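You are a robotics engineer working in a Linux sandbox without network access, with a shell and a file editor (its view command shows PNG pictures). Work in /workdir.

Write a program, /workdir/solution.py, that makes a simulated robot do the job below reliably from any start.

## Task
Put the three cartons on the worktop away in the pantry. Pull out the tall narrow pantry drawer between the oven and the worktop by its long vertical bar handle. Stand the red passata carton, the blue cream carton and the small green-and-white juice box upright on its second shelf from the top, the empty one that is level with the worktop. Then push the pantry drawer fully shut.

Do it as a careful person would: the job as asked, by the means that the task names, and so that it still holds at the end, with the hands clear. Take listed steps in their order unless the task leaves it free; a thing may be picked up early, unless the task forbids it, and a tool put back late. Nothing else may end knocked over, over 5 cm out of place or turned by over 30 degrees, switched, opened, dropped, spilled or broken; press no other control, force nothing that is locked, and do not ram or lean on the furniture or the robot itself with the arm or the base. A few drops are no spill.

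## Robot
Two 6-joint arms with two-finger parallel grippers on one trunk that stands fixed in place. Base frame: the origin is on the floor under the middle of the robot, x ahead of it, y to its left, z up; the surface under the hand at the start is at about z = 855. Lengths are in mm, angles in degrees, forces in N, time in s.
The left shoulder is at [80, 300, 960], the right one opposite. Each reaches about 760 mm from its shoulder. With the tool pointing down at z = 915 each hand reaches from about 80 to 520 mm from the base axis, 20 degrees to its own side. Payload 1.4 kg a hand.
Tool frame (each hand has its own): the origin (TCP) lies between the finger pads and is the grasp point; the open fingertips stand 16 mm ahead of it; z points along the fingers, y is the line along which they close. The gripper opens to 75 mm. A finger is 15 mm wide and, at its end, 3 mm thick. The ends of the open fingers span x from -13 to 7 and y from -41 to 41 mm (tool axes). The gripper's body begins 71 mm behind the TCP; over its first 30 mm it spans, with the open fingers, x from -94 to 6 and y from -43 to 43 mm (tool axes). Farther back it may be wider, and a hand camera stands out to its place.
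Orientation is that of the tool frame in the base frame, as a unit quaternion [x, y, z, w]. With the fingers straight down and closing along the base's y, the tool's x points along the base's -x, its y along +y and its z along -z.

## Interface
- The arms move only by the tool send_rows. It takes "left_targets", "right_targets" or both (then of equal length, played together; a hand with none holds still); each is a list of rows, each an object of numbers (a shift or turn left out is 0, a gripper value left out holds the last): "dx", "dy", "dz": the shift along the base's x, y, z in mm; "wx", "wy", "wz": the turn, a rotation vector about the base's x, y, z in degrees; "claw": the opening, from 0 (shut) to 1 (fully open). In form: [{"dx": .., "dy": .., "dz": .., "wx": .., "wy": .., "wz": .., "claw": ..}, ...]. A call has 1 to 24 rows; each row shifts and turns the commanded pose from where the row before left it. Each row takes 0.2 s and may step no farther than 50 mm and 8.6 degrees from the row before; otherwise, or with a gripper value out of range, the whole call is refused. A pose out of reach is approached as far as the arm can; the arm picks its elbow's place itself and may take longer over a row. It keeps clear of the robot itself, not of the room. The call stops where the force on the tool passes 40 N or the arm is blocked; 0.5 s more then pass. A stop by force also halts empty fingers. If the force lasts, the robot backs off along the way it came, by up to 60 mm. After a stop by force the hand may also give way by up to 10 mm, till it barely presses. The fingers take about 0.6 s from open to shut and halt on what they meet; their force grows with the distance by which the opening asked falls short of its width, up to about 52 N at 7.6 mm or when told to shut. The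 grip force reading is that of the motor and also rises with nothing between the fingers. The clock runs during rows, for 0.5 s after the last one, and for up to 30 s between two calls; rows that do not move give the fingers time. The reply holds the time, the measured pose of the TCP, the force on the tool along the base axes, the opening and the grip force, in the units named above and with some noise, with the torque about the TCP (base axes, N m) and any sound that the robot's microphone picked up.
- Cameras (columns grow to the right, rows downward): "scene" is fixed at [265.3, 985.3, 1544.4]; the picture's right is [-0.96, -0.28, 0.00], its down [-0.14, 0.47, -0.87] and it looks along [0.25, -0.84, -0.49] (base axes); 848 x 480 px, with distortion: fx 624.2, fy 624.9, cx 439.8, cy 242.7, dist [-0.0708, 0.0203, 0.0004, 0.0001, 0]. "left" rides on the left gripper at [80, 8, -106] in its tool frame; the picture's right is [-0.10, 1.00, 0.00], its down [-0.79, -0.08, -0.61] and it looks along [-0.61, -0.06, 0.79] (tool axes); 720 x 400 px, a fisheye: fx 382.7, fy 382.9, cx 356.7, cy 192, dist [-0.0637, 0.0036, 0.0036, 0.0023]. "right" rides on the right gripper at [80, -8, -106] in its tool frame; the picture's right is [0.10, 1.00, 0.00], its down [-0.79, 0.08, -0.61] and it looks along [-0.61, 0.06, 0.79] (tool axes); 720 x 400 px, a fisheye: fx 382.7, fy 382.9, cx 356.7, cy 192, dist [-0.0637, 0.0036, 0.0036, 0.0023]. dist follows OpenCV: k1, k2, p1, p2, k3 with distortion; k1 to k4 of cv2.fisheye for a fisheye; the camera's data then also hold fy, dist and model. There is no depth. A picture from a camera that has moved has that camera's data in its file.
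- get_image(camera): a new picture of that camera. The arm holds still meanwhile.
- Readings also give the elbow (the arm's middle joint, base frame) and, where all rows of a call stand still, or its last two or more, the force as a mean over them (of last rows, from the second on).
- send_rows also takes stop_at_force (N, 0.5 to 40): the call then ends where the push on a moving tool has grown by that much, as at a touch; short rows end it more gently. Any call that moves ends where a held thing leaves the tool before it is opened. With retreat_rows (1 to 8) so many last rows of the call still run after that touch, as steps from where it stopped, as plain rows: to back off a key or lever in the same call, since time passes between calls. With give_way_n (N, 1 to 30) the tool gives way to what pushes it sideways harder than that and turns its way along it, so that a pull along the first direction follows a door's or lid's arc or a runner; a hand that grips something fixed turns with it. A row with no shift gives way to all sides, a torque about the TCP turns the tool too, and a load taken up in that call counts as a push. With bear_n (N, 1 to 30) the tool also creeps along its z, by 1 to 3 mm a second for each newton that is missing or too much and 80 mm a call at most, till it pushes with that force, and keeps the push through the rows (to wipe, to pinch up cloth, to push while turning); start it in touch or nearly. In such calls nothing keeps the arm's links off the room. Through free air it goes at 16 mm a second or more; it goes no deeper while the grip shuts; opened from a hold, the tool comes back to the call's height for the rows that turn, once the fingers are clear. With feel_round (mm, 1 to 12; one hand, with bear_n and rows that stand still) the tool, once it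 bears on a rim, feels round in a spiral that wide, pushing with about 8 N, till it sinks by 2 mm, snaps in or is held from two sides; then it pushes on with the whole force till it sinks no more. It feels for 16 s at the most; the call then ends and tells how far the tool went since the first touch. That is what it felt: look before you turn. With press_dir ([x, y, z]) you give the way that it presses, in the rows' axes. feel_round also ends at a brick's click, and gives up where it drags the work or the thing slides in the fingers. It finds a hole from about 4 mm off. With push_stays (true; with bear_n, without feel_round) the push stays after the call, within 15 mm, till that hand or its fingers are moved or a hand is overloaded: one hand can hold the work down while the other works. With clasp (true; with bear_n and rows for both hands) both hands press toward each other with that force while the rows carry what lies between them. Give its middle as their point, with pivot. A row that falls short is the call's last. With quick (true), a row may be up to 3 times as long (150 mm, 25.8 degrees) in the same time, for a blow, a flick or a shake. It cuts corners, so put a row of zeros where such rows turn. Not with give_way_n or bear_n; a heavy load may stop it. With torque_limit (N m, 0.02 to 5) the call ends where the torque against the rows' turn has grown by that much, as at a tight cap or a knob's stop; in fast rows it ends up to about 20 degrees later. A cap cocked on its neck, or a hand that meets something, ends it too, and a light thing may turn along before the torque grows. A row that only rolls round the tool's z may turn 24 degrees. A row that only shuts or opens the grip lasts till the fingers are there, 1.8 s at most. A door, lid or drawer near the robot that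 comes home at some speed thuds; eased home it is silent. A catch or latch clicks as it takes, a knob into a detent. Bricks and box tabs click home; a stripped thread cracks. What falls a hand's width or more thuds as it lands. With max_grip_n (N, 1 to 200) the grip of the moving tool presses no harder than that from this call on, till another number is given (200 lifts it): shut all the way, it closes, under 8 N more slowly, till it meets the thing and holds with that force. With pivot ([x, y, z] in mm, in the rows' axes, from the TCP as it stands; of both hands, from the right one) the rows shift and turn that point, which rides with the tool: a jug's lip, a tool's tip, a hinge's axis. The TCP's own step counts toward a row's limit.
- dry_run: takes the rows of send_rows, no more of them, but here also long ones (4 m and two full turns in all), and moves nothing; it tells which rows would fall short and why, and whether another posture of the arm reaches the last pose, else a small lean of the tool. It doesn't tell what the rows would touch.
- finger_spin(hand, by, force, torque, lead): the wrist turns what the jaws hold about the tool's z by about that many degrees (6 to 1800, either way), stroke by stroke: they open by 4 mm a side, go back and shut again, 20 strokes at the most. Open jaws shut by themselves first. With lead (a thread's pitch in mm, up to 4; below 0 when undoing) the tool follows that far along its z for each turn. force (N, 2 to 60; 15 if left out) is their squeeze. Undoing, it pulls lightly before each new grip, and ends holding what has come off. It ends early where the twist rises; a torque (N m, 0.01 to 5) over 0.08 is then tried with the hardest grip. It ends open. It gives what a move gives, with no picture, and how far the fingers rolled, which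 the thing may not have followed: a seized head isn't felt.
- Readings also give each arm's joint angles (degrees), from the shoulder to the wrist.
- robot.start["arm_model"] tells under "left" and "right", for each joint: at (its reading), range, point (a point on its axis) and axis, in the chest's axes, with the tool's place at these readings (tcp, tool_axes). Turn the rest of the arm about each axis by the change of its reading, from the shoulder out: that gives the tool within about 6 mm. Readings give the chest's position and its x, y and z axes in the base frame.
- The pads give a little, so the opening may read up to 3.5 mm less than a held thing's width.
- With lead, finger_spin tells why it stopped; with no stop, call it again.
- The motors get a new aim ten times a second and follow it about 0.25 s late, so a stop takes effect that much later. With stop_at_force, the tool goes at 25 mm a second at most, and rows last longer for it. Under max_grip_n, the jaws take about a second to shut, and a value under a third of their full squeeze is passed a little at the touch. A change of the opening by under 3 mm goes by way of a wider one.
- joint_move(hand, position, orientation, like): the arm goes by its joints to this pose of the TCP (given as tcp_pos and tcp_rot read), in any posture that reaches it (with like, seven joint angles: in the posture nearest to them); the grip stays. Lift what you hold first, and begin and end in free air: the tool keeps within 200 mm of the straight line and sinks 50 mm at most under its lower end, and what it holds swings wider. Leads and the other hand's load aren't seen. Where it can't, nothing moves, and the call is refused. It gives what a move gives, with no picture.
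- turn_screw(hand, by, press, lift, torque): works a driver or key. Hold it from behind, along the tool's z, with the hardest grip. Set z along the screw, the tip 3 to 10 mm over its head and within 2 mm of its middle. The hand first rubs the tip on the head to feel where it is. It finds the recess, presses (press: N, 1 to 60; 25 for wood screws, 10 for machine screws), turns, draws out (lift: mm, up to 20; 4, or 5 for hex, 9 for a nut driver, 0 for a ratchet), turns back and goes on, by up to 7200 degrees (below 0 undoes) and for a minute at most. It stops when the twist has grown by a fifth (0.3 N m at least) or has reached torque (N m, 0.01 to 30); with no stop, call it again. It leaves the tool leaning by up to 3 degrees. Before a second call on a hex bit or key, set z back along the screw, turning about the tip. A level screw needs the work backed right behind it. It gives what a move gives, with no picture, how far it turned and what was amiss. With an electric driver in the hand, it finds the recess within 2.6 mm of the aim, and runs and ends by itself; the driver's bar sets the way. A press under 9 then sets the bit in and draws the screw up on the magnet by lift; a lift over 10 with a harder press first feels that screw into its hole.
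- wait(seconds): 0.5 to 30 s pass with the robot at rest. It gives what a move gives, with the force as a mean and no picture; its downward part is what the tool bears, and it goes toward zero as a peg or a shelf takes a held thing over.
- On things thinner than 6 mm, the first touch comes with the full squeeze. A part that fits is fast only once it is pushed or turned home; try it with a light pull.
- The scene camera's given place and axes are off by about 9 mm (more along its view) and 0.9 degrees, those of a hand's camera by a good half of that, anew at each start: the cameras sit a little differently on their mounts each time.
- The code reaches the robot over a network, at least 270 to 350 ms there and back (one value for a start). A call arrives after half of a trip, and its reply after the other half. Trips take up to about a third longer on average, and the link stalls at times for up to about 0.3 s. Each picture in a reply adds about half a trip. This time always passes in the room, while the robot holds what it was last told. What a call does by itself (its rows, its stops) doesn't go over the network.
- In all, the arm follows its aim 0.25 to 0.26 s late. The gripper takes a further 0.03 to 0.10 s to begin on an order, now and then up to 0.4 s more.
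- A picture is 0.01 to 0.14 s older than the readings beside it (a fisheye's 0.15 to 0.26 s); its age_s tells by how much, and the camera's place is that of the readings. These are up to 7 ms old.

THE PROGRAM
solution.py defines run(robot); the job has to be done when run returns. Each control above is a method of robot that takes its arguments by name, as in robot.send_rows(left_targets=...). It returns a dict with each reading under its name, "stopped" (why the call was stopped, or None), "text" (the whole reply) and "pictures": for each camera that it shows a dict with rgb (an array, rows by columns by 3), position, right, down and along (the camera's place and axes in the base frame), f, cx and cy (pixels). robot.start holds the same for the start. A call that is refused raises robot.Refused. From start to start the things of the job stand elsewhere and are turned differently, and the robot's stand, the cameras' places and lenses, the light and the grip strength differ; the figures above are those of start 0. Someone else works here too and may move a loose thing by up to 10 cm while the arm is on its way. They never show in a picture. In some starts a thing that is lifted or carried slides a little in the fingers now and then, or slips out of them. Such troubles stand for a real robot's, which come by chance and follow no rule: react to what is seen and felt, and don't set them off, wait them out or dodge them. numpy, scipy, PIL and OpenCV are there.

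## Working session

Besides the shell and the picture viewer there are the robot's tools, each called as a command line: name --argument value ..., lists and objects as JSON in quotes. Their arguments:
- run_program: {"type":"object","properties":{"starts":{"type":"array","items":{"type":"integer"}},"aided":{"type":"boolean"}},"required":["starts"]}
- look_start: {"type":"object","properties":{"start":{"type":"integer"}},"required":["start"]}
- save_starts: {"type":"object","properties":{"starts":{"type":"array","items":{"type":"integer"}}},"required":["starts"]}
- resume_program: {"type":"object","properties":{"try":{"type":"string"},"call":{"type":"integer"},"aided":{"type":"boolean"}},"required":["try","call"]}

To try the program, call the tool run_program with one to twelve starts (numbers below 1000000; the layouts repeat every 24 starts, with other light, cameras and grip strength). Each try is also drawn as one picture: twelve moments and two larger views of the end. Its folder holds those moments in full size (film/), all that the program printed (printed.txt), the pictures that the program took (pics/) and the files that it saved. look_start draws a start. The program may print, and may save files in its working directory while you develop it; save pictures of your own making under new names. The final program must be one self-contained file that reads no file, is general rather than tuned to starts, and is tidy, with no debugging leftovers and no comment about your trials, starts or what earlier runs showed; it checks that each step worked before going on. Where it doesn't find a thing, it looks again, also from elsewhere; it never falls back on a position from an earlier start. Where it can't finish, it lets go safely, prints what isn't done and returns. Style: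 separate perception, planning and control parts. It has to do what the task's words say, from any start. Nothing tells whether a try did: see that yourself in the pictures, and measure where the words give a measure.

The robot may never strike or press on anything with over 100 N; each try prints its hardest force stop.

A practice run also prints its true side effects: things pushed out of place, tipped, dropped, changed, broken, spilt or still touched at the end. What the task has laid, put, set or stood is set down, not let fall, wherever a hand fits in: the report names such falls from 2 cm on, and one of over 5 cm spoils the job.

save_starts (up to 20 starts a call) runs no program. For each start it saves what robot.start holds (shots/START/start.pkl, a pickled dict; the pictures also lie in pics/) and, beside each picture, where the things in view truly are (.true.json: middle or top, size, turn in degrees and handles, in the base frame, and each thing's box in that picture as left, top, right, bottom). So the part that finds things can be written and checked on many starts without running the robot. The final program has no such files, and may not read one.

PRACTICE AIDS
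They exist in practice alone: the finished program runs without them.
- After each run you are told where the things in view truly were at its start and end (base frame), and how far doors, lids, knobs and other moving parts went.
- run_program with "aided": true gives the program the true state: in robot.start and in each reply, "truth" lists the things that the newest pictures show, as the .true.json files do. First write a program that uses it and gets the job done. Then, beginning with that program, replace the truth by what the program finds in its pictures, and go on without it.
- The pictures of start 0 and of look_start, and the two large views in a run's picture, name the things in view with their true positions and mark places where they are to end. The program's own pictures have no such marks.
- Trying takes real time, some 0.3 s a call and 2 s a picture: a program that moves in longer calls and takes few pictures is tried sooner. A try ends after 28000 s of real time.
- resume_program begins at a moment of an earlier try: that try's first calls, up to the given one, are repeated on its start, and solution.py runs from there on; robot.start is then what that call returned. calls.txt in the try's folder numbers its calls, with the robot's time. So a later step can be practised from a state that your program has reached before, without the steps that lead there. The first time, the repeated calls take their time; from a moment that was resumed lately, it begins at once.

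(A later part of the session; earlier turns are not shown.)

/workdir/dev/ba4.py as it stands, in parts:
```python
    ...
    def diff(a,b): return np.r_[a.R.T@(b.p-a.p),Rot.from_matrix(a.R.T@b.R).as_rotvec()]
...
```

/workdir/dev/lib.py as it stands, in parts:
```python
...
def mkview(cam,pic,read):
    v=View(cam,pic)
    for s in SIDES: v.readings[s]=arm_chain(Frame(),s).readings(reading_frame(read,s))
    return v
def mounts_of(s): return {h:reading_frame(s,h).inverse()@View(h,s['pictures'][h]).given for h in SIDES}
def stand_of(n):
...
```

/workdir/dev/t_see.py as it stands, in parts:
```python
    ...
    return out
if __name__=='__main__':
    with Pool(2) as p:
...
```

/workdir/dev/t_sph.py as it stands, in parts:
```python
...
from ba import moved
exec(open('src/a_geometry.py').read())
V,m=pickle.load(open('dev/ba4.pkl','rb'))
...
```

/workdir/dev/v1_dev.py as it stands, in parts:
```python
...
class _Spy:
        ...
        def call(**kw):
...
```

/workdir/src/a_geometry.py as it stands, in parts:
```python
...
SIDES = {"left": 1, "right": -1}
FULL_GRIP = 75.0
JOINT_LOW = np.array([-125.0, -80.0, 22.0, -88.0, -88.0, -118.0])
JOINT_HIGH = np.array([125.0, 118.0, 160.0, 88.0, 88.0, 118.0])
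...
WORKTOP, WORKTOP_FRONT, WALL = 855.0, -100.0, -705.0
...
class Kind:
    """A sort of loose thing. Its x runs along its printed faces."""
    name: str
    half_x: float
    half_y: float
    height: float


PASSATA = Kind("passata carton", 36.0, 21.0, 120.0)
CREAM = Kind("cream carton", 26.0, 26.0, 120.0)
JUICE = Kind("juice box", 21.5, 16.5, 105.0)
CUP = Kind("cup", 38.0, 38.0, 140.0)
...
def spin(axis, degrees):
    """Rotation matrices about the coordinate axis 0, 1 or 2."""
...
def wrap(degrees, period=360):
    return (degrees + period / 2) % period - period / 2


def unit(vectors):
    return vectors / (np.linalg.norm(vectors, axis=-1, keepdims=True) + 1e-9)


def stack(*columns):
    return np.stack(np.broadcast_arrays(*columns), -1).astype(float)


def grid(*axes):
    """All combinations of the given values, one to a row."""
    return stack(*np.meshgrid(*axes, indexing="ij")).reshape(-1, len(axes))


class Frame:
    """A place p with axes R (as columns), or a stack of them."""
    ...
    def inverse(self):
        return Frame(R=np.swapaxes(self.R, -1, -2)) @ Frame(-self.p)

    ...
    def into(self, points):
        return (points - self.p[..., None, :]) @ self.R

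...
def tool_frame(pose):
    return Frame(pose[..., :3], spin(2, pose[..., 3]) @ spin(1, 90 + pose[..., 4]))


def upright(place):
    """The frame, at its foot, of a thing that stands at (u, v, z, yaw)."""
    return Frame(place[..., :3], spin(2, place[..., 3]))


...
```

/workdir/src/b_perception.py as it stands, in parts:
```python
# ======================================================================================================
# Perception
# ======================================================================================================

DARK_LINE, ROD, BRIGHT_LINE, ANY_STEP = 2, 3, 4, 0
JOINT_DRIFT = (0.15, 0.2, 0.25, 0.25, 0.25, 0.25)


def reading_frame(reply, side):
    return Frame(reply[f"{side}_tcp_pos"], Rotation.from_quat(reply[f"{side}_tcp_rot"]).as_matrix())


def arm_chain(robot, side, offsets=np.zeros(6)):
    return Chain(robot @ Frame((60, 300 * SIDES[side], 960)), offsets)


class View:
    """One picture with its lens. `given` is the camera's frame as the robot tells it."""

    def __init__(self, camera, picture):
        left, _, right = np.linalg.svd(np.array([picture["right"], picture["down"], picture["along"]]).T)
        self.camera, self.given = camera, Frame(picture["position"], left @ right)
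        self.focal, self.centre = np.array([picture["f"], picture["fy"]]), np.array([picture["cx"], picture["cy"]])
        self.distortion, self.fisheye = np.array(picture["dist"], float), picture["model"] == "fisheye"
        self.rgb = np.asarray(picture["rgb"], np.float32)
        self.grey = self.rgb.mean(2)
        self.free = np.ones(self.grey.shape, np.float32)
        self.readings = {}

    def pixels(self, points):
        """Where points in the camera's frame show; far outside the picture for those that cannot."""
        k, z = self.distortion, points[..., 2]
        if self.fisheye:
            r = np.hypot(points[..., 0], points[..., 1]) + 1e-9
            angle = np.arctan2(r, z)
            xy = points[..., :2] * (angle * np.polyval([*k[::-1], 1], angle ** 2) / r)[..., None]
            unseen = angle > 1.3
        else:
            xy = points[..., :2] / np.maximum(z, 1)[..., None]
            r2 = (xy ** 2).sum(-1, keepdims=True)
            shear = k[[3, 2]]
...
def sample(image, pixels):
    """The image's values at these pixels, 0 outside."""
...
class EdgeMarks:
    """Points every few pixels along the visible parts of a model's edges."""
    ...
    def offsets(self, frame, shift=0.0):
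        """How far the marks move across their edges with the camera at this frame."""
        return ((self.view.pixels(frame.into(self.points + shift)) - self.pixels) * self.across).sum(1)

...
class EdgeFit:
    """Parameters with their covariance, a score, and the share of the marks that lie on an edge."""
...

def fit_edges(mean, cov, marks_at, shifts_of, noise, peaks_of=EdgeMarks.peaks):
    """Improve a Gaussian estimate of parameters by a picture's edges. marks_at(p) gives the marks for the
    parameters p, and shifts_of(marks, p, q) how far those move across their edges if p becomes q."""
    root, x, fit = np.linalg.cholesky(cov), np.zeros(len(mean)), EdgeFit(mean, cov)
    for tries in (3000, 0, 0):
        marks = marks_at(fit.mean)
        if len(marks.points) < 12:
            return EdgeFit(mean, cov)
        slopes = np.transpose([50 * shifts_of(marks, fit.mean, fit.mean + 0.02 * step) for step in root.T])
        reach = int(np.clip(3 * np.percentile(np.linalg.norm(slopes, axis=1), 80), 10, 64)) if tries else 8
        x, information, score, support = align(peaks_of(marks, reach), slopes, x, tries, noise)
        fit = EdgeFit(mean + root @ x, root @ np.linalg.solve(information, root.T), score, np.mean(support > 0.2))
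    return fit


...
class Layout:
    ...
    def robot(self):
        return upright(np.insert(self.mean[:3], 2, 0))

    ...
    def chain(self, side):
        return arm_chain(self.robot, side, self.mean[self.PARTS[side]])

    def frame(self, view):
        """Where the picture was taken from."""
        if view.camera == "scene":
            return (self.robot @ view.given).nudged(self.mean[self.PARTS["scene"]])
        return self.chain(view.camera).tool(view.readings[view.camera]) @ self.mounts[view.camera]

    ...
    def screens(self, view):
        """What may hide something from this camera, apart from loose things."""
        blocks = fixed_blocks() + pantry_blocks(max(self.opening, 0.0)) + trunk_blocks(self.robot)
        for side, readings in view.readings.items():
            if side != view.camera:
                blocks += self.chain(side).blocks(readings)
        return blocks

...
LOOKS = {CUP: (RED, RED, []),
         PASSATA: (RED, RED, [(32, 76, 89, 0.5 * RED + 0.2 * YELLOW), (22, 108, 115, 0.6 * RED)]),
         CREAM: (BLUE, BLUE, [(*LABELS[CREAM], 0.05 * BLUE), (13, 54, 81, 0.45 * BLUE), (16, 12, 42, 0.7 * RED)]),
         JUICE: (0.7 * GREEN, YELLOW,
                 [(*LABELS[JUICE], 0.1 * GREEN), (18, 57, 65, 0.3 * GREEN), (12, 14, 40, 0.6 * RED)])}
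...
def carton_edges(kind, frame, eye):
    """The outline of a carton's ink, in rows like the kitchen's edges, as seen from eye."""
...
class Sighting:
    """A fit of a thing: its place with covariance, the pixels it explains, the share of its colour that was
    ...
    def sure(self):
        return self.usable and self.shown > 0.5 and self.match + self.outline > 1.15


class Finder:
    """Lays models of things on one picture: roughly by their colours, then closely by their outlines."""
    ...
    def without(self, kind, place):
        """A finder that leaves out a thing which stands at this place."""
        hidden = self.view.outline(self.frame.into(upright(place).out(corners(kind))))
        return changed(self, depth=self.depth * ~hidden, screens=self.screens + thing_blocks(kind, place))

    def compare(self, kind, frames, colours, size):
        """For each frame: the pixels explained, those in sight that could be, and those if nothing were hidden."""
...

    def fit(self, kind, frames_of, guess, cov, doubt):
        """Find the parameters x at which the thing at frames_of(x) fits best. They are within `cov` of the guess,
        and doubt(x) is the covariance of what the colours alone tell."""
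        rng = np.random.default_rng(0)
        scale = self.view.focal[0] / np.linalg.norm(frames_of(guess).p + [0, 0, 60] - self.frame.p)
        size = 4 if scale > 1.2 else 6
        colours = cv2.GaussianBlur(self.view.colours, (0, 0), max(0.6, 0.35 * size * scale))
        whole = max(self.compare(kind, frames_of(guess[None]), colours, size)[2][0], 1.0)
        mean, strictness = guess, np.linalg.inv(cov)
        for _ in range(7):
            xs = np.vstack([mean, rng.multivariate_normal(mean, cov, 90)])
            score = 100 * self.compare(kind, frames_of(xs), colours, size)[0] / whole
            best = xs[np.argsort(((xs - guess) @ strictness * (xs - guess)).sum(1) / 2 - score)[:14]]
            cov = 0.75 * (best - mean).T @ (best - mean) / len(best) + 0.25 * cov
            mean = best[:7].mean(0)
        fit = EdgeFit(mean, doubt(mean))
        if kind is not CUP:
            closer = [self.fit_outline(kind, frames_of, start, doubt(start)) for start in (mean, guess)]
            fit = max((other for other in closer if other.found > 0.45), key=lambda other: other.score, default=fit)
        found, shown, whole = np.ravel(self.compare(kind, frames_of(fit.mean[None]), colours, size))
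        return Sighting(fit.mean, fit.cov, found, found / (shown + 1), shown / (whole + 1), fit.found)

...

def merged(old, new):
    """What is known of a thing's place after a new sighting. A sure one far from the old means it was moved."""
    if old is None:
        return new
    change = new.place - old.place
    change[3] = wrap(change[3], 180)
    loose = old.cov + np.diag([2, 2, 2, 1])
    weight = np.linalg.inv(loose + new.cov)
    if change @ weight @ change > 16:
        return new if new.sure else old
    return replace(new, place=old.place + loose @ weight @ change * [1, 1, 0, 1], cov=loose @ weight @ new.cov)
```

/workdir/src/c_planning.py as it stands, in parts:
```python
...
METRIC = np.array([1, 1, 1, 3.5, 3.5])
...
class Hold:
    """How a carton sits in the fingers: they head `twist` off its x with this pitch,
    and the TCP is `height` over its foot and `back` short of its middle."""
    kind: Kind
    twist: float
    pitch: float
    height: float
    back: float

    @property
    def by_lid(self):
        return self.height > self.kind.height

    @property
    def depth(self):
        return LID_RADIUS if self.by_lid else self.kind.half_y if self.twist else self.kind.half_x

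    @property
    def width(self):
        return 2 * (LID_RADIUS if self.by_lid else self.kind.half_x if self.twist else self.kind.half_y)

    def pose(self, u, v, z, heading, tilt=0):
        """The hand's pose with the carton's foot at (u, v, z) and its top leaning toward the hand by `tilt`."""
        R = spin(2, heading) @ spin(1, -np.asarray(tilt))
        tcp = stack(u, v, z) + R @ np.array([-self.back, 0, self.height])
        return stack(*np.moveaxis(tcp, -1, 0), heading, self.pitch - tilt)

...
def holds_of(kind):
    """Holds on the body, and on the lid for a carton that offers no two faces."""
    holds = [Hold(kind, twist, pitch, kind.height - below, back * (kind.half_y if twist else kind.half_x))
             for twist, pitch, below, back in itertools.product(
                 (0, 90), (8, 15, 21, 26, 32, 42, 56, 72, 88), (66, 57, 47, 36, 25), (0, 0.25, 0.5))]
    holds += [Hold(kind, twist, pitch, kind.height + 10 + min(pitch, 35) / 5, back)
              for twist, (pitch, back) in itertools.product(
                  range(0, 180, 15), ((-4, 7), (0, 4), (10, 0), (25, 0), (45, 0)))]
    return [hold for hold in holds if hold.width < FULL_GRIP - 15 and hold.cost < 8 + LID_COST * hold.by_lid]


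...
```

View /workdir/pics/a.png

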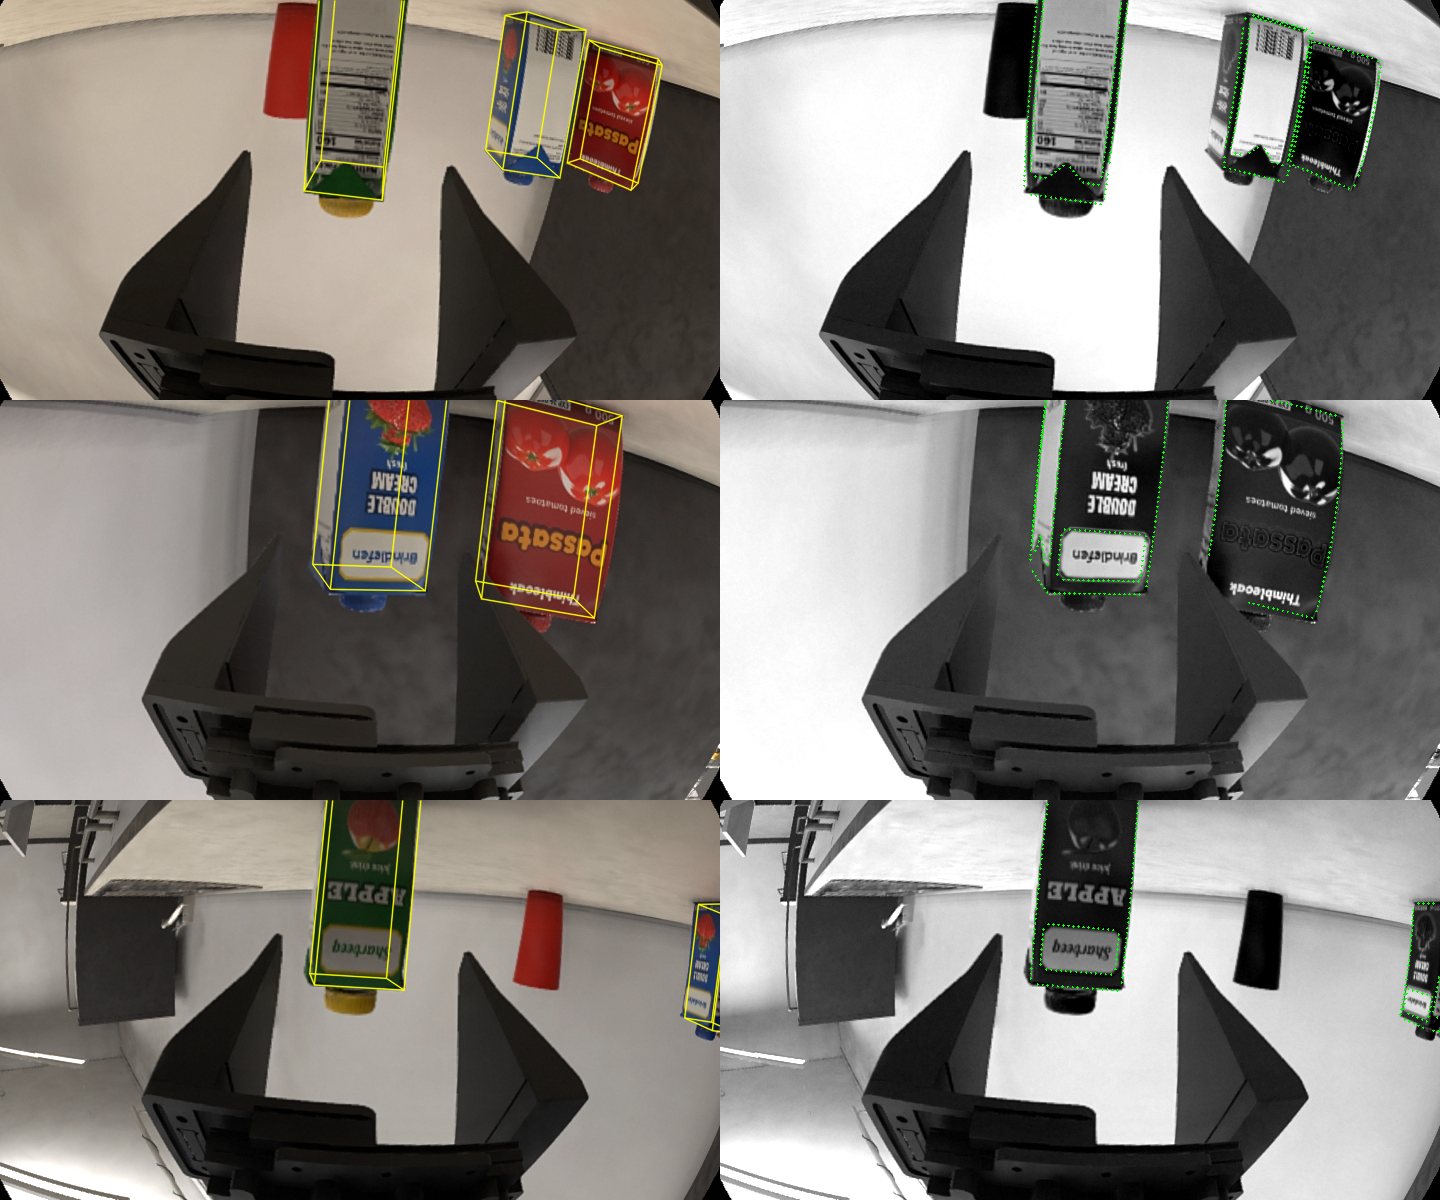

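```bash
cd /workdir && python3 - <<'E'
import re
g=open('src/a_geometry.py').read()
g=g.replace('''    """A sort of loose thing. Its x runs along its printed faces."""''','''    """A sort of loose thing, with its weight in N. Its x runs along its printed faces."""''')
g=g.replace("    height: float\n\n\nPASSATA","    height: float\n    weight: float = 0.0\n\n\nPASSATA")
g=g.replace("36.0, 21.0, 120.0)","36.0, 21.0, 120.0, 5.2)").replace("26.0, 26.0, 120.0)","26.0, 26.0, 120.0, 3.0)").replace("21.5, 16.5, 105.0)","21.5, 16.5, 105.0, 2.0)")
# Hold moves to geometry
p=open('src/c_planning.py').read()
p=p.replace('''    back: float

    @property
    def by_lid(self):
        return self.height > self.kind.height
''','''    back: float
    by_lid: bool = False
''')
p=p.replace("        tcp = stack(u, v, z) + R @ np.array([-self.back, 0, self.height])","        tcp = stack(u, v, z) + (R @ stack(-self.back, 0, self.height)[..., None])[..., 0]")
p=p.replace("kind.height + 10 + min(pitch, 35) / 5, back)","kind.height + 10 + min(pitch, 35) / 5, back, by_lid=True)")
open('src/c_planning.py','w').write(p)
open('src/a_geometry.py','w').write(g)

s=open('src/b_perception.py').read()
a=s.index("    def fit(self, kind, frames_of"); b=s.index("def merged")
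s=s[:a]+'''    def by_colour(self, kind, frames_of, guess, spread):
        """Search within about `spread` of the guess for the parameters x at which frames_of(x) fits best."""
        rng = np.random.default_rng(0)
        scale = self.view.focal[0] / np.linalg.norm(frames_of(guess).p + [0, 0, 60] - self.frame.p)
        size = 4 if scale > 1.2 else 6
        colours = cv2.GaussianBlur(self.view.colours, (0, 0), max(0.6, 0.35 * size * scale))
        whole = max(self.compare(kind, frames_of(guess[None]), colours, size)[2][0], 1.0)
        mean, cov = guess, np.diag(np.square(spread))
        for _ in range(6):
            xs = np.vstack([mean, rng.multivariate_normal(mean, cov, 70)])
            score = 100 * self.compare(kind, frames_of(xs), colours, size)[0] / whole
            best = xs[np.argsort((((xs - guess) / spread) ** 2).sum(1) / 2 - score)[:12]]
            cov = 0.75 * (best - mean).T @ (best - mean) / len(best) + 0.25 * cov
            mean = best[:6].mean(0)
        return mean

    def by_outline(self, kind, frames_of, starts, cov):
        """The best fit of the outline within `cov` of any of the starts; the first start if there is none."""
        def marks_at(x):
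            edges = carton_edges(kind, frames_of(x), self.frame.p)
            return EdgeMarks(self.view.inked, self.frame, edges, self.screens, spacing=5)

        def shifts_of(marks, old, new):
            return marks.offsets(frames_of(old) @ frames_of(new).inverse() @ self.frame)

        fits = [fit_edges(start, cov, marks_at, shifts_of, 2.5, tries=600) for start in starts if kind is not CUP]
        fit = max((fit for fit in fits if fit.found > 0.45), key=lambda fit: fit.score, default=EdgeFit(starts[0], cov))
        found, shown, whole = np.ravel(self.compare(kind, frames_of(fit.mean[None]), self.view.colours, 3))
        return Sighting(fit.mean.copy(), fit.cov, found, found / (shown + 1), shown / (whole + 1), fit.found)

    def standing(self, kind, guess):
        """Fit a thing that stands near the guessed place. Its distance is the more in doubt the flatter the view."""
        rough = self.by_colour(kind, upright, guess, np.array([12, 12, 1, 15]))
        ray = rough[:3] + [0, 0, 50] - self.frame.p
        distance = np.linalg.norm(ray)
        along = np.r_[unit(ray[:2]), 0, 0] * min(0.1 * distance, (4 + distance / 200) * distance / abs(ray[2]))
        across = 3 + distance / 300
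        cov = np.outer(along, along) + np.diag(np.array([across, across, 1 + distance / 250, 10]) ** 2)
        seen = self.by_outline(kind, upright, [rough, guess, rough + [0, 0, 0, 14], rough - [0, 0, 0, 14]], cov)
        camera_error = 1.5 + distance / 200
        seen.cov = seen.cov + np.diag(np.array([camera_error, camera_error, 0, 2]) ** 2)
        seen.place[2] = guess[2]
        return seen

    def held(self, hold, tool):
        """Fit a carton in the fingers of the tool; the sighting's place is (twist, pitch, height, back, aside)."""
        def frames_of(x):
            twist, pitch, height, back, aside = np.moveaxis(x, -1, 0)
            carton = replace(hold, twist=twist, pitch=pitch, height=height, back=back).carton()
            return tool @ Frame(stack(0, aside, 0)) @ carton

        guess, twist = np.array([hold.twist, hold.pitch, hold.height, hold.back, 0]), 8 if hold.by_lid else 1.5
        rough = self.by_colour(hold.kind, frames_of, guess, np.array([twist, 6, 14, 10, 1.5]))
        starts = [guess, rough, guess + [0, 0, 14, 6, 0], guess + [0, 0, 28, 12, 0]]
        return self.by_outline(hold.kind, frames_of, starts, np.diag(np.array([twist, 4, 5, 5, 1.5]) ** 2))

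    def search(self, kind, spots, known=None):
        """The best fit of a thing at its known place, else on any of the spots (u, v, z), or None."""
        colour = (self.view.colours @ LOOKS[kind][0]).astype(np.float32) * (self.depth > 0)
        colour = cv2.dilate(colour, np.ones((7, 7), np.uint8))
        spine = grid([0], [0], np.arange(15, kind.height + 10, 12))
        spots = spots[(sample(colour, self.view.pixels(self.frame.into(spots[:, None] + spine))) > 0.5).any(1)]
        if not len(spots):
            return None
        sightings = [] if known is None else [self.standing(kind, known)]
        if sightings and sightings[0].sure and np.linalg.norm(sightings[0].place[:2] - known[:2]) < 10:
            return sightings[0]
        yaws = [0] if kind is CUP else np.arange(0, 180, 22.5)
        places = np.c_[np.repeat(spots, len(yaws), 0), np.tile(yaws, len(spots))]
        score = self.compare(kind, upright(places), cv2.GaussianBlur(self.view.colours, (0, 0), 2), 12)[0]
        while len(sightings) < 4 and score.max() > max([20] + [0.4 * seen.pixels for seen in sightings]):
            guess = places[np.argmax(score)]
            sightings.append(self.standing(kind, guess))
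            score[(np.linalg.norm(places[:, :2] - guess[:2], axis=1) < 40)
                  & (np.abs(wrap(places[:, 3] - guess[3], 180)) < 30)] = -np.inf
        return max((seen for seen in sightings if seen.usable), key=lambda seen: seen.merit, default=None)


WORKTOP_SPOTS = grid(np.arange(WALL + 20, WORKTOP_FRONT, 12), np.arange(185, 960, 12), [WORKTOP])


def find_things(finder, kinds, known):
    """Sightings of these things on the worktop. Red shows on the cup, the passata and the others' prints,
    so the blue and the green carton go first, and then the red thing that explains more."""
    sightings = {}
    for group in ([CREAM], [JUICE], [PASSATA, CUP], [PASSATA, CUP]):
        rest = finder
        for kind, place in known.items():
            if kind not in group and (kind in (CREAM, JUICE) or kind not in kinds) and kind not in sightings:
                rest = rest.without(kind, place)
        for kind, seen in sightings.items():
            rest = rest.without(kind, seen.place)
        found = {kind: rest.search(kind, WORKTOP_SPOTS, known.get(kind))
                 for kind in group if kind in kinds and kind not in sightings}
        found = {kind: seen for kind, seen in found.items() if seen}
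        if found:
            kind = max(found, key=lambda kind: found[kind].pixels)
            sightings[kind] = found[kind]
    return sightings


'''+s[b:]
s=s.replace("def fit_edges(mean, cov, marks_at, shifts_of, noise, peaks_of=EdgeMarks.peaks):","def fit_edges(mean, cov, marks_at, shifts_of, noise, peaks_of=EdgeMarks.peaks, tries=3000):").replace("    for tries in (3000, 0, 0):","    for tries in (tries, 0, 0):")
s=s.replace('''        return self.usable and self.shown > 0.5 and self.match + self.outline > 1.15
''','''        return self.usable and self.shown > 0.5 and (self.match + self.outline > 1.15 or self.match > 0.85)

    @property
    def merit(self):
        return self.pixels * (0.5 + self.outline) * (0.5 + self.shown)
''')
open('src/b_perception.py','w').write(s)

open('src/d_control.py','w').write('''# ======================================================================================================
# Control
# ======================================================================================================

FREE_PACE, CARRY_PACE, FINE_PACE, HOME_PACE = 38.0, 24.0, 12.0, 5.0  # mm a row
COMPLIANCE = np.array([0.25, 0.26, 0.2, 2.5, 2.5, 2.5])  # degrees by which each joint gives under 1 N m
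FRICTION_LAG = 0.3  # degrees by which a joint trails its command


class Blocked(Trouble):
    """A move did not get where it should."""


class Arm:
    """Drives one arm. Its soft joints are commanded beyond their aim: by a lead against friction, by the sag
    under the load, and by a trim that is learnt from the readings."""

    def __init__(self, rig, side):
        self.rig, self.side, self.chain = rig, side, arm_chain(Frame(), side)
        self.command, self.aim = self.tool, self.readings
        self.lead, self.trim, self.load_point, self.weight = np.zeros(6), np.zeros(6), np.zeros(3), 0.0

    @property
    def tool(self):
        return reading_frame(self.rig.reply, self.side)

    @property
    def readings(self):
        return self.chain.readings(self.tool)

    @property
    def width(self):
        return self.rig.reply[f"{self.side}_grip_width"]

    @property
    def miss(self):
        """How far the hand is off its aim, in mm and in degrees."""
        error = self.chain.tool(self.aim).inverse() @ self.tool
        return np.linalg.norm(error.p), np.degrees(Rotation.from_matrix(error.R).magnitude())

    def sag(self):
        heights = self.chain.tool(self.aim + np.eye(7, 6)).out(self.load_point[None])[:, 0, 2]
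        return COMPLIANCE * self.weight * np.degrees(heights[:6] - heights[6]) / 1000

    def row(self, aim):
        """The row that leads to these joint readings."""
        self.lead, self.aim = np.clip(self.lead + 2 * (aim - self.aim), -FRICTION_LAG, FRICTION_LAG), aim
        joints = np.clip(aim + self.lead + self.trim + self.sag(), JOINT_LOW - 1, JOINT_HIGH + 1)
        last, self.command = self.command, self.chain.tool(joints)
        turn = Rotation.from_matrix(self.command.R @ last.R.T).as_rotvec(degrees=True)
        return dict(zip(("dx", "dy", "dz", "wx", "wy", "wz"), map(float, (*(self.command.p - last.p), *turn))))

    def send(self, rows):
        reply = self.rig.reply = self.rig.robot.send_rows(**{f"{self.side}_targets": rows})
        reason = reply["stopped"] or next((key for key in reply if "out of reach" in key), None)
        if reason:
            self.command, self.aim = self.tool, self.readings - self.sag()
            self.lead, self.trim = np.zeros(6), np.zeros(6)
            raise Blocked(f"the {self.side} arm stopped: {reason}")

    def learn(self, gain):
        """Take a share of the joints' error into the trim; only right while the hand touches nothing."""
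        self.trim = np.clip(self.trim + np.clip(gain * (self.aim - self.readings), -1, 1), -3, 3)

    def follow(self, chain, poses, pace, free=True):
        """Go through the poses in straight lines, easing in and out of each call."""
        corners = np.vstack([chain.pose(chain.tool(self.aim)), poses])
        line = [np.linspace(a, b, int(np.linalg.norm((b - a) * METRIC) / 4) + 2)[1:]
                for a, b in itertools.pairwise(corners)]
        joints = np.vstack([self.aim, chain.readings(tool_frame(np.concatenate(line)))])
        tools = self.chain.tool(joints)
        turns = np.degrees(Rotation.from_matrix(tools.R[1:] @ np.swapaxes(tools.R[:-1], 1, 2)).magnitude())
        effort = np.max([np.linalg.norm(np.diff(tools.p, axis=0), axis=1), 5.5 * turns,
                         4.5 * np.abs(np.diff(joints, axis=0)).max(1)], 0)
        clock = np.r_[0, np.cumsum(effort + 1e-6)] / pace
        for start, end in itertools.pairwise(np.linspace(0, clock[-1], int(clock[-1] / 21) + 2)):
            count = int(np.ceil(end - start)) + 2
            speeds = np.minimum(3, np.minimum(np.arange(1, count + 1), np.arange(count, 0, -1)))
            times = start + (end - start) * np.cumsum(speeds) / speeds.sum()
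            self.send([self.row(aim) for aim in np.transpose([np.interp(times, clock, joint) for joint in joints.T])])
            if free:
                if self.miss[0] > 25:
                    raise Blocked(f"the {self.side} hand is held up by something")
                self.learn(0.3)

    def settle(self, within=2.5):
        """Bring a free hand closer to its aim."""
        for _ in range(3):
            shift, turn = self.miss
            if shift < within and turn < within / 2:
                return
            self.learn(0.7)
            self.send([self.row(self.aim), {}])

    def bear(self, weight, point=None):
        """Ease into carrying this weight at a point of the tool frame; a weight below 0 presses down."""
        self.load_point, rows = self.load_point if point is None else point, []
        for self.weight in np.linspace(self.weight, weight, 7)[1:]:
            rows.append(self.row(self.aim))
        self.send(rows)

    def grip(self, width):
        """Set the fingers' opening and return what it reads then."""
        self.send([{"claw": float(width / FULL_GRIP)}, {}])
        return self.width


class Rig:
    """The robot's two arms, its latest readings and its cameras."""

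    def __init__(self, robot):
        self.robot, self.reply = robot, robot.start
        self.arms = {side: Arm(self, side) for side in SIDES}

    def view(self, camera, pictures=None):
        pictures = pictures or self.robot.get_image(camera=camera)["pictures"]
        return View(camera, pictures[camera], {side: arm.readings for side, arm in self.arms.items()})


''')
s=open('src/b_perception.py').read()
s=s.replace('''`given` is the camera's frame as the robot tells it."""

    def __init__(self, camera, picture):''','''`given` is the camera's frame as the robot tells it, `readings` the joints'."""

    def __init__(self, camera, picture, readings):''').replace("        self.readings = {}\n","        self.readings = readings\n")
open('src/b_perception.py','w').write(s)
l=open('dev/lib.py').read().replace("v=View(cam,pic)","v=View(cam,pic,{})").replace("View(h,s['pictures'][h])","View(h,s['pictures'][h],{})")
open('dev/lib.py','w').write(l)
E
cat > dev/t_held.py <<'E'
from data import *
from multiprocessing import Pool
def one(run):
    out=[]
    for d in pictures(run):
        v=d['view']
        if v.camera not in d['held']: continue
        h=d['held'][v.camera]; h=replace(h,by_lid=h.height>h.kind.height); lay=d['layout']; tool=lay.chain(v.camera).tool(v.readings[v.camera]); t0=time.time()
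        s=Finder(v,lay.frame(v),lay.screens(v)).held(h,tool)
        line=f"{run} {d['n']} {h.kind.name[:5]} {np.array([h.twist,h.pitch,h.height,h.back])} -> {s.place} sd {np.sqrt(np.diag(s.cov))[1:4]} m{s.match:.2f} s{s.shown:.2f} o{s.outline:.2f} {time.time()-t0:.1f}s"
        if h.kind in d['truth']:
            raw=d['truth'][h.kind][2]; c=d['rob'].out(np.array([raw['centre']],float))[0]
            F=tool@replace(h,twist=s.place[0],pitch=s.place[1],height=s.place[2],back=s.place[3]).carton()
            e=(F.out(np.array([[0,0,raw['size'][2]/2]]))[0]-c)@spin(2,lay.chain(v.camera).pose(tool)[3])
            line+=f" err(fwd,side,z) {e} tilt {np.degrees(np.arccos(F.R[2,2])):.0f}/{raw['tilt']}"
        out.append(line)
    return out
if __name__=='__main__':
    with Pool(2) as p:
        for o in p.map(one,sys.argv[1:]): print('\n'.join(o))
E
python3 dev/t_held.py 007_start8 007_start3 | sed 's/  */ /g'
```

```text
007_start8 51 juice [90. 26. 69. 4.1] -> [91.2 22.4 66.1 4.4 2.1] sd [1.2 0.4 1. ] m0.82 s0.81 o0.73 0.7s err(fwd,side,z) [ 7.8 -1.7 0.8] tilt 4/0
007_start8 53 juice [90. 26. 69. 4.1] -> [91.1 22.4 66.1 4.4 2.1] sd [1.2 0.4 1. ] m0.94 s0.81 o0.73 0.5s err(fwd,side,z) [ 7.2 -0.5 0.8] tilt 4/1
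007_start8 57 juice [90. 26. 69. 4.1] -> [90.1 23.5 72.6 0.3 0.1] sd [0.9 0.3 0.8] m1.14 s0.72 o0.82 0.5s err(fwd,side,z) [1.6 1.3 1.5] tilt 9/13
007_start8 62 juice [90. 26. 69. 4.1] -> [90.1 23.5 72.7 -0.2 0.1] sd [0.9 0.4 0.8] m0.89 s0.72 o0.77 0.6s err(fwd,side,z) [2.4 2.4 2.4] tilt 3/2
007_start8 90 cream [90. 21. 84. 13.] -> [92.2 22. 82.2 16.8 0.7] sd [0.8 0.4 0.7] m0.62 s0.75 o0.85 0.6s err(fwd,side,z) [ 0.1 -0.1 1.2] tilt 1/0
007_start8 92 cream [90. 21. 84. 13.] -> [92.2 21.8 82.1 17. 0.7] sd [0.8 0.4 0.7] m0.61 s0.75 o0.86 0.6s err(fwd,side,z) [-0.2 -0.8 2. ] tilt 2/2
007_start8 99 cream [90. 21. 84. 13.] -> [91.1 20.5 82.9 18.5 0. ] sd [0.7 0.4 0.7] m0.39 s0.72 o0.89 0.6s err(fwd,side,z) [0.7 3.1 3.2] tilt 12/12
007_start8 104 cream [90. 21. 84. 13.] -> [90.9 20.7 82.9 18.6 0. ] sd [0.8 0.4 0.7] m0.31 s0.72 o0.85 0.7s err(fwd,side,z) [-1. 2.2 2.2] tilt 0/1
007_start8 120 passa [ 0. 21. 73. 18.] -> [ 1. 24.8 75. 13.6 1.3] sd [1.4 0.6 1.1] m1.59 s0.20 o0.80 0.7s err(fwd,side,z) [-1.2 -0.6 -1. ] tilt 4/1
007_start8 122 passa [ 0. 21. 73. 18.] -> [ 1.1 24. 75.3 14.3 0.9] sd [1.4 0.6 1.1] m1.59 s0.20 o0.94 0.7s err(fwd,side,z) [-2. -1.3 -1.2] tilt 3/3
007_start8 128 passa [ 0. 21. 73. 18.] -> [ 1. 24.4 98.2 21.9 -0.1] sd [1.3 0.3 1.1] m0.14 s0.86 o0.91 0.7s err(fwd,side,z) [-2.1 2.7 0.5] tilt 4/2
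007_start8 135 passa [ 0. 21. 73. 18.] -> [ 0.7 21.2 99.4 22.1 0. ] sd [1.4 0.3 1. ] m0.47 s0.86 o0.86 0.8s err(fwd,side,z) [-1.9 3.6 1. ] tilt 1/2
007_start3 57 cream [ 0. 15. 95. 13.] -> [ 1.5 15.4 93.1 12. -1.2] sd [0.9 0.6 0.8] m0.79 s0.88 o0.73 0.8s err(fwd,side,z) [ 3.4 -0.5 2.2] tilt 0/2
007_start3 59 cream [ 0. 15. 95. 13.] -> [ 1.9 15. 93. 12.1 -1.4] sd [0.9 0.6 0.8] m0.81 s0.88 o0.72 0.6s err(fwd,side,z) [ 2.5 -0. 2.4] tilt 3/4
007_start3 63 cream [ 0. 15. 95. 13.] -> [ 1.4 15.5 92.8 12.6 -1. ] sd [1. 0.6 0.8] m0.06 s0.88 o0.73 0.6s err(fwd,side,z) [1.9 4.1 5.4] tilt 12/11
007_start3 68 cream [ 0. 15. 95. 13.] -> [ 1.5 15.4 93.5 11.4 -1.2] sd [0.9 0.6 0.8] m0.27 s0.88 o0.74 0.7s err(fwd,side,z) [-1.5 2.9 3.6] tilt 0/2
007_start3 125 juice [ 0. 15. 80. 5.4] -> [-0.8 15.3 81.1 -0. -0.9] sd [1.3 0.7 1.1] m-0.05 s0.86 o0.82 0.6s err(fwd,side,z) [ 0.1 2.1 -0.1] tilt 0/0
007_start3 127 juice [ 0. 15. 80. 5.4] -> [-0.7 14.9 81. 0. -1. ] sd [1.3 0.7 1.1] m-0.25 s0.85 o0.81 0.6s err(fwd,side,z) [-0.2 1. 0.4] tilt 3/2
007_start3 132 juice [ 0. 15. 80. 5.4] -> [-0.8 15.2 81. 0.3 -0.8] sd [1.3 0.7 1.1] m-0.43 s0.86 o0.94 0.7s err(fwd,side,z) [0.7 3.9 6.3] tilt 12/11
007_start3 138 juice [ 0. 15. 80. 5.4] -> [-0.6 15.5 81.2 -0.1 -0.9] sd [1.4 0.7 1.1] m-0.45 s0.86 o0.72 0.6s err(fwd,side,z) [-2.6 1.4 6.1] tilt 1/1
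007_start3 152 passa [-300. 10. 132. 0.] -> [-301.5 8.5 130.6 -0.5 0.9] sd [0.9 0.5 0.8] m0.73 s0.38 o0.64 0.9s err(fwd,side,z) [-0.7 -1.4 0.2] tilt 2/0
007_start3 154 passa [-300. 10. 132. 0.] -> [-301.5 8.6 130.6 -0.5 0.9] sd [0.9 0.5 0.8] m0.74 s0.38 o0.65 0.8s err(fwd,side,z) [ 0.1 -2.2 1.7] tilt 5/4
007_start3 159 passa [-300. 10. 132. 0.] -> [-301.5 7.8 130.2 0.7 1. ] sd [0.8 0.5 0.7] m0.61 s0.38 o0.66 0.8s err(fwd,side,z) [ 0.2 -1.3 3.7] tilt 2/1
007_start3 176 passa [ 0. 8. 84. 18.] -> [ 0.5 9.9 83.8 17.5 0.5] sd [0.9 0.9 0.8] m0.66 s0.85 o0.96 0.7s err(fwd,side,z) [-3.4 2.3 -1.7] tilt 2/0
007_start3 178 passa [ 0. 8. 84. 18.] -> [ 0.4 10.2 84.1 17.2 0.5] sd [0.9 0.9 0.8] m0.60 s0.85 o0.93 0.6s err(fwd,side,z) [-3.7 0.5 -0.7] tilt 4/5
007_start3 183 passa [ 0. 8. 84. 18.] -> [ 0.3 9.8 83.5 17.9 0.7] sd [0.8 0.9 0.7] m-0.51 s0.84 o0.96 0.6s err(fwd,side,z) [-0.7 2.9 0.8] tilt 14/11
007_start3 190 passa [ 0. 8. 84. 18.] -> [ 0.4 10.2 84. 17.2 0.5] sd [0.9 0.9 0.7] m-0.42 s0.85 o0.80 0.7s err(fwd,side,z) [-3. 6.5 -1.4] tilt 2/1
```

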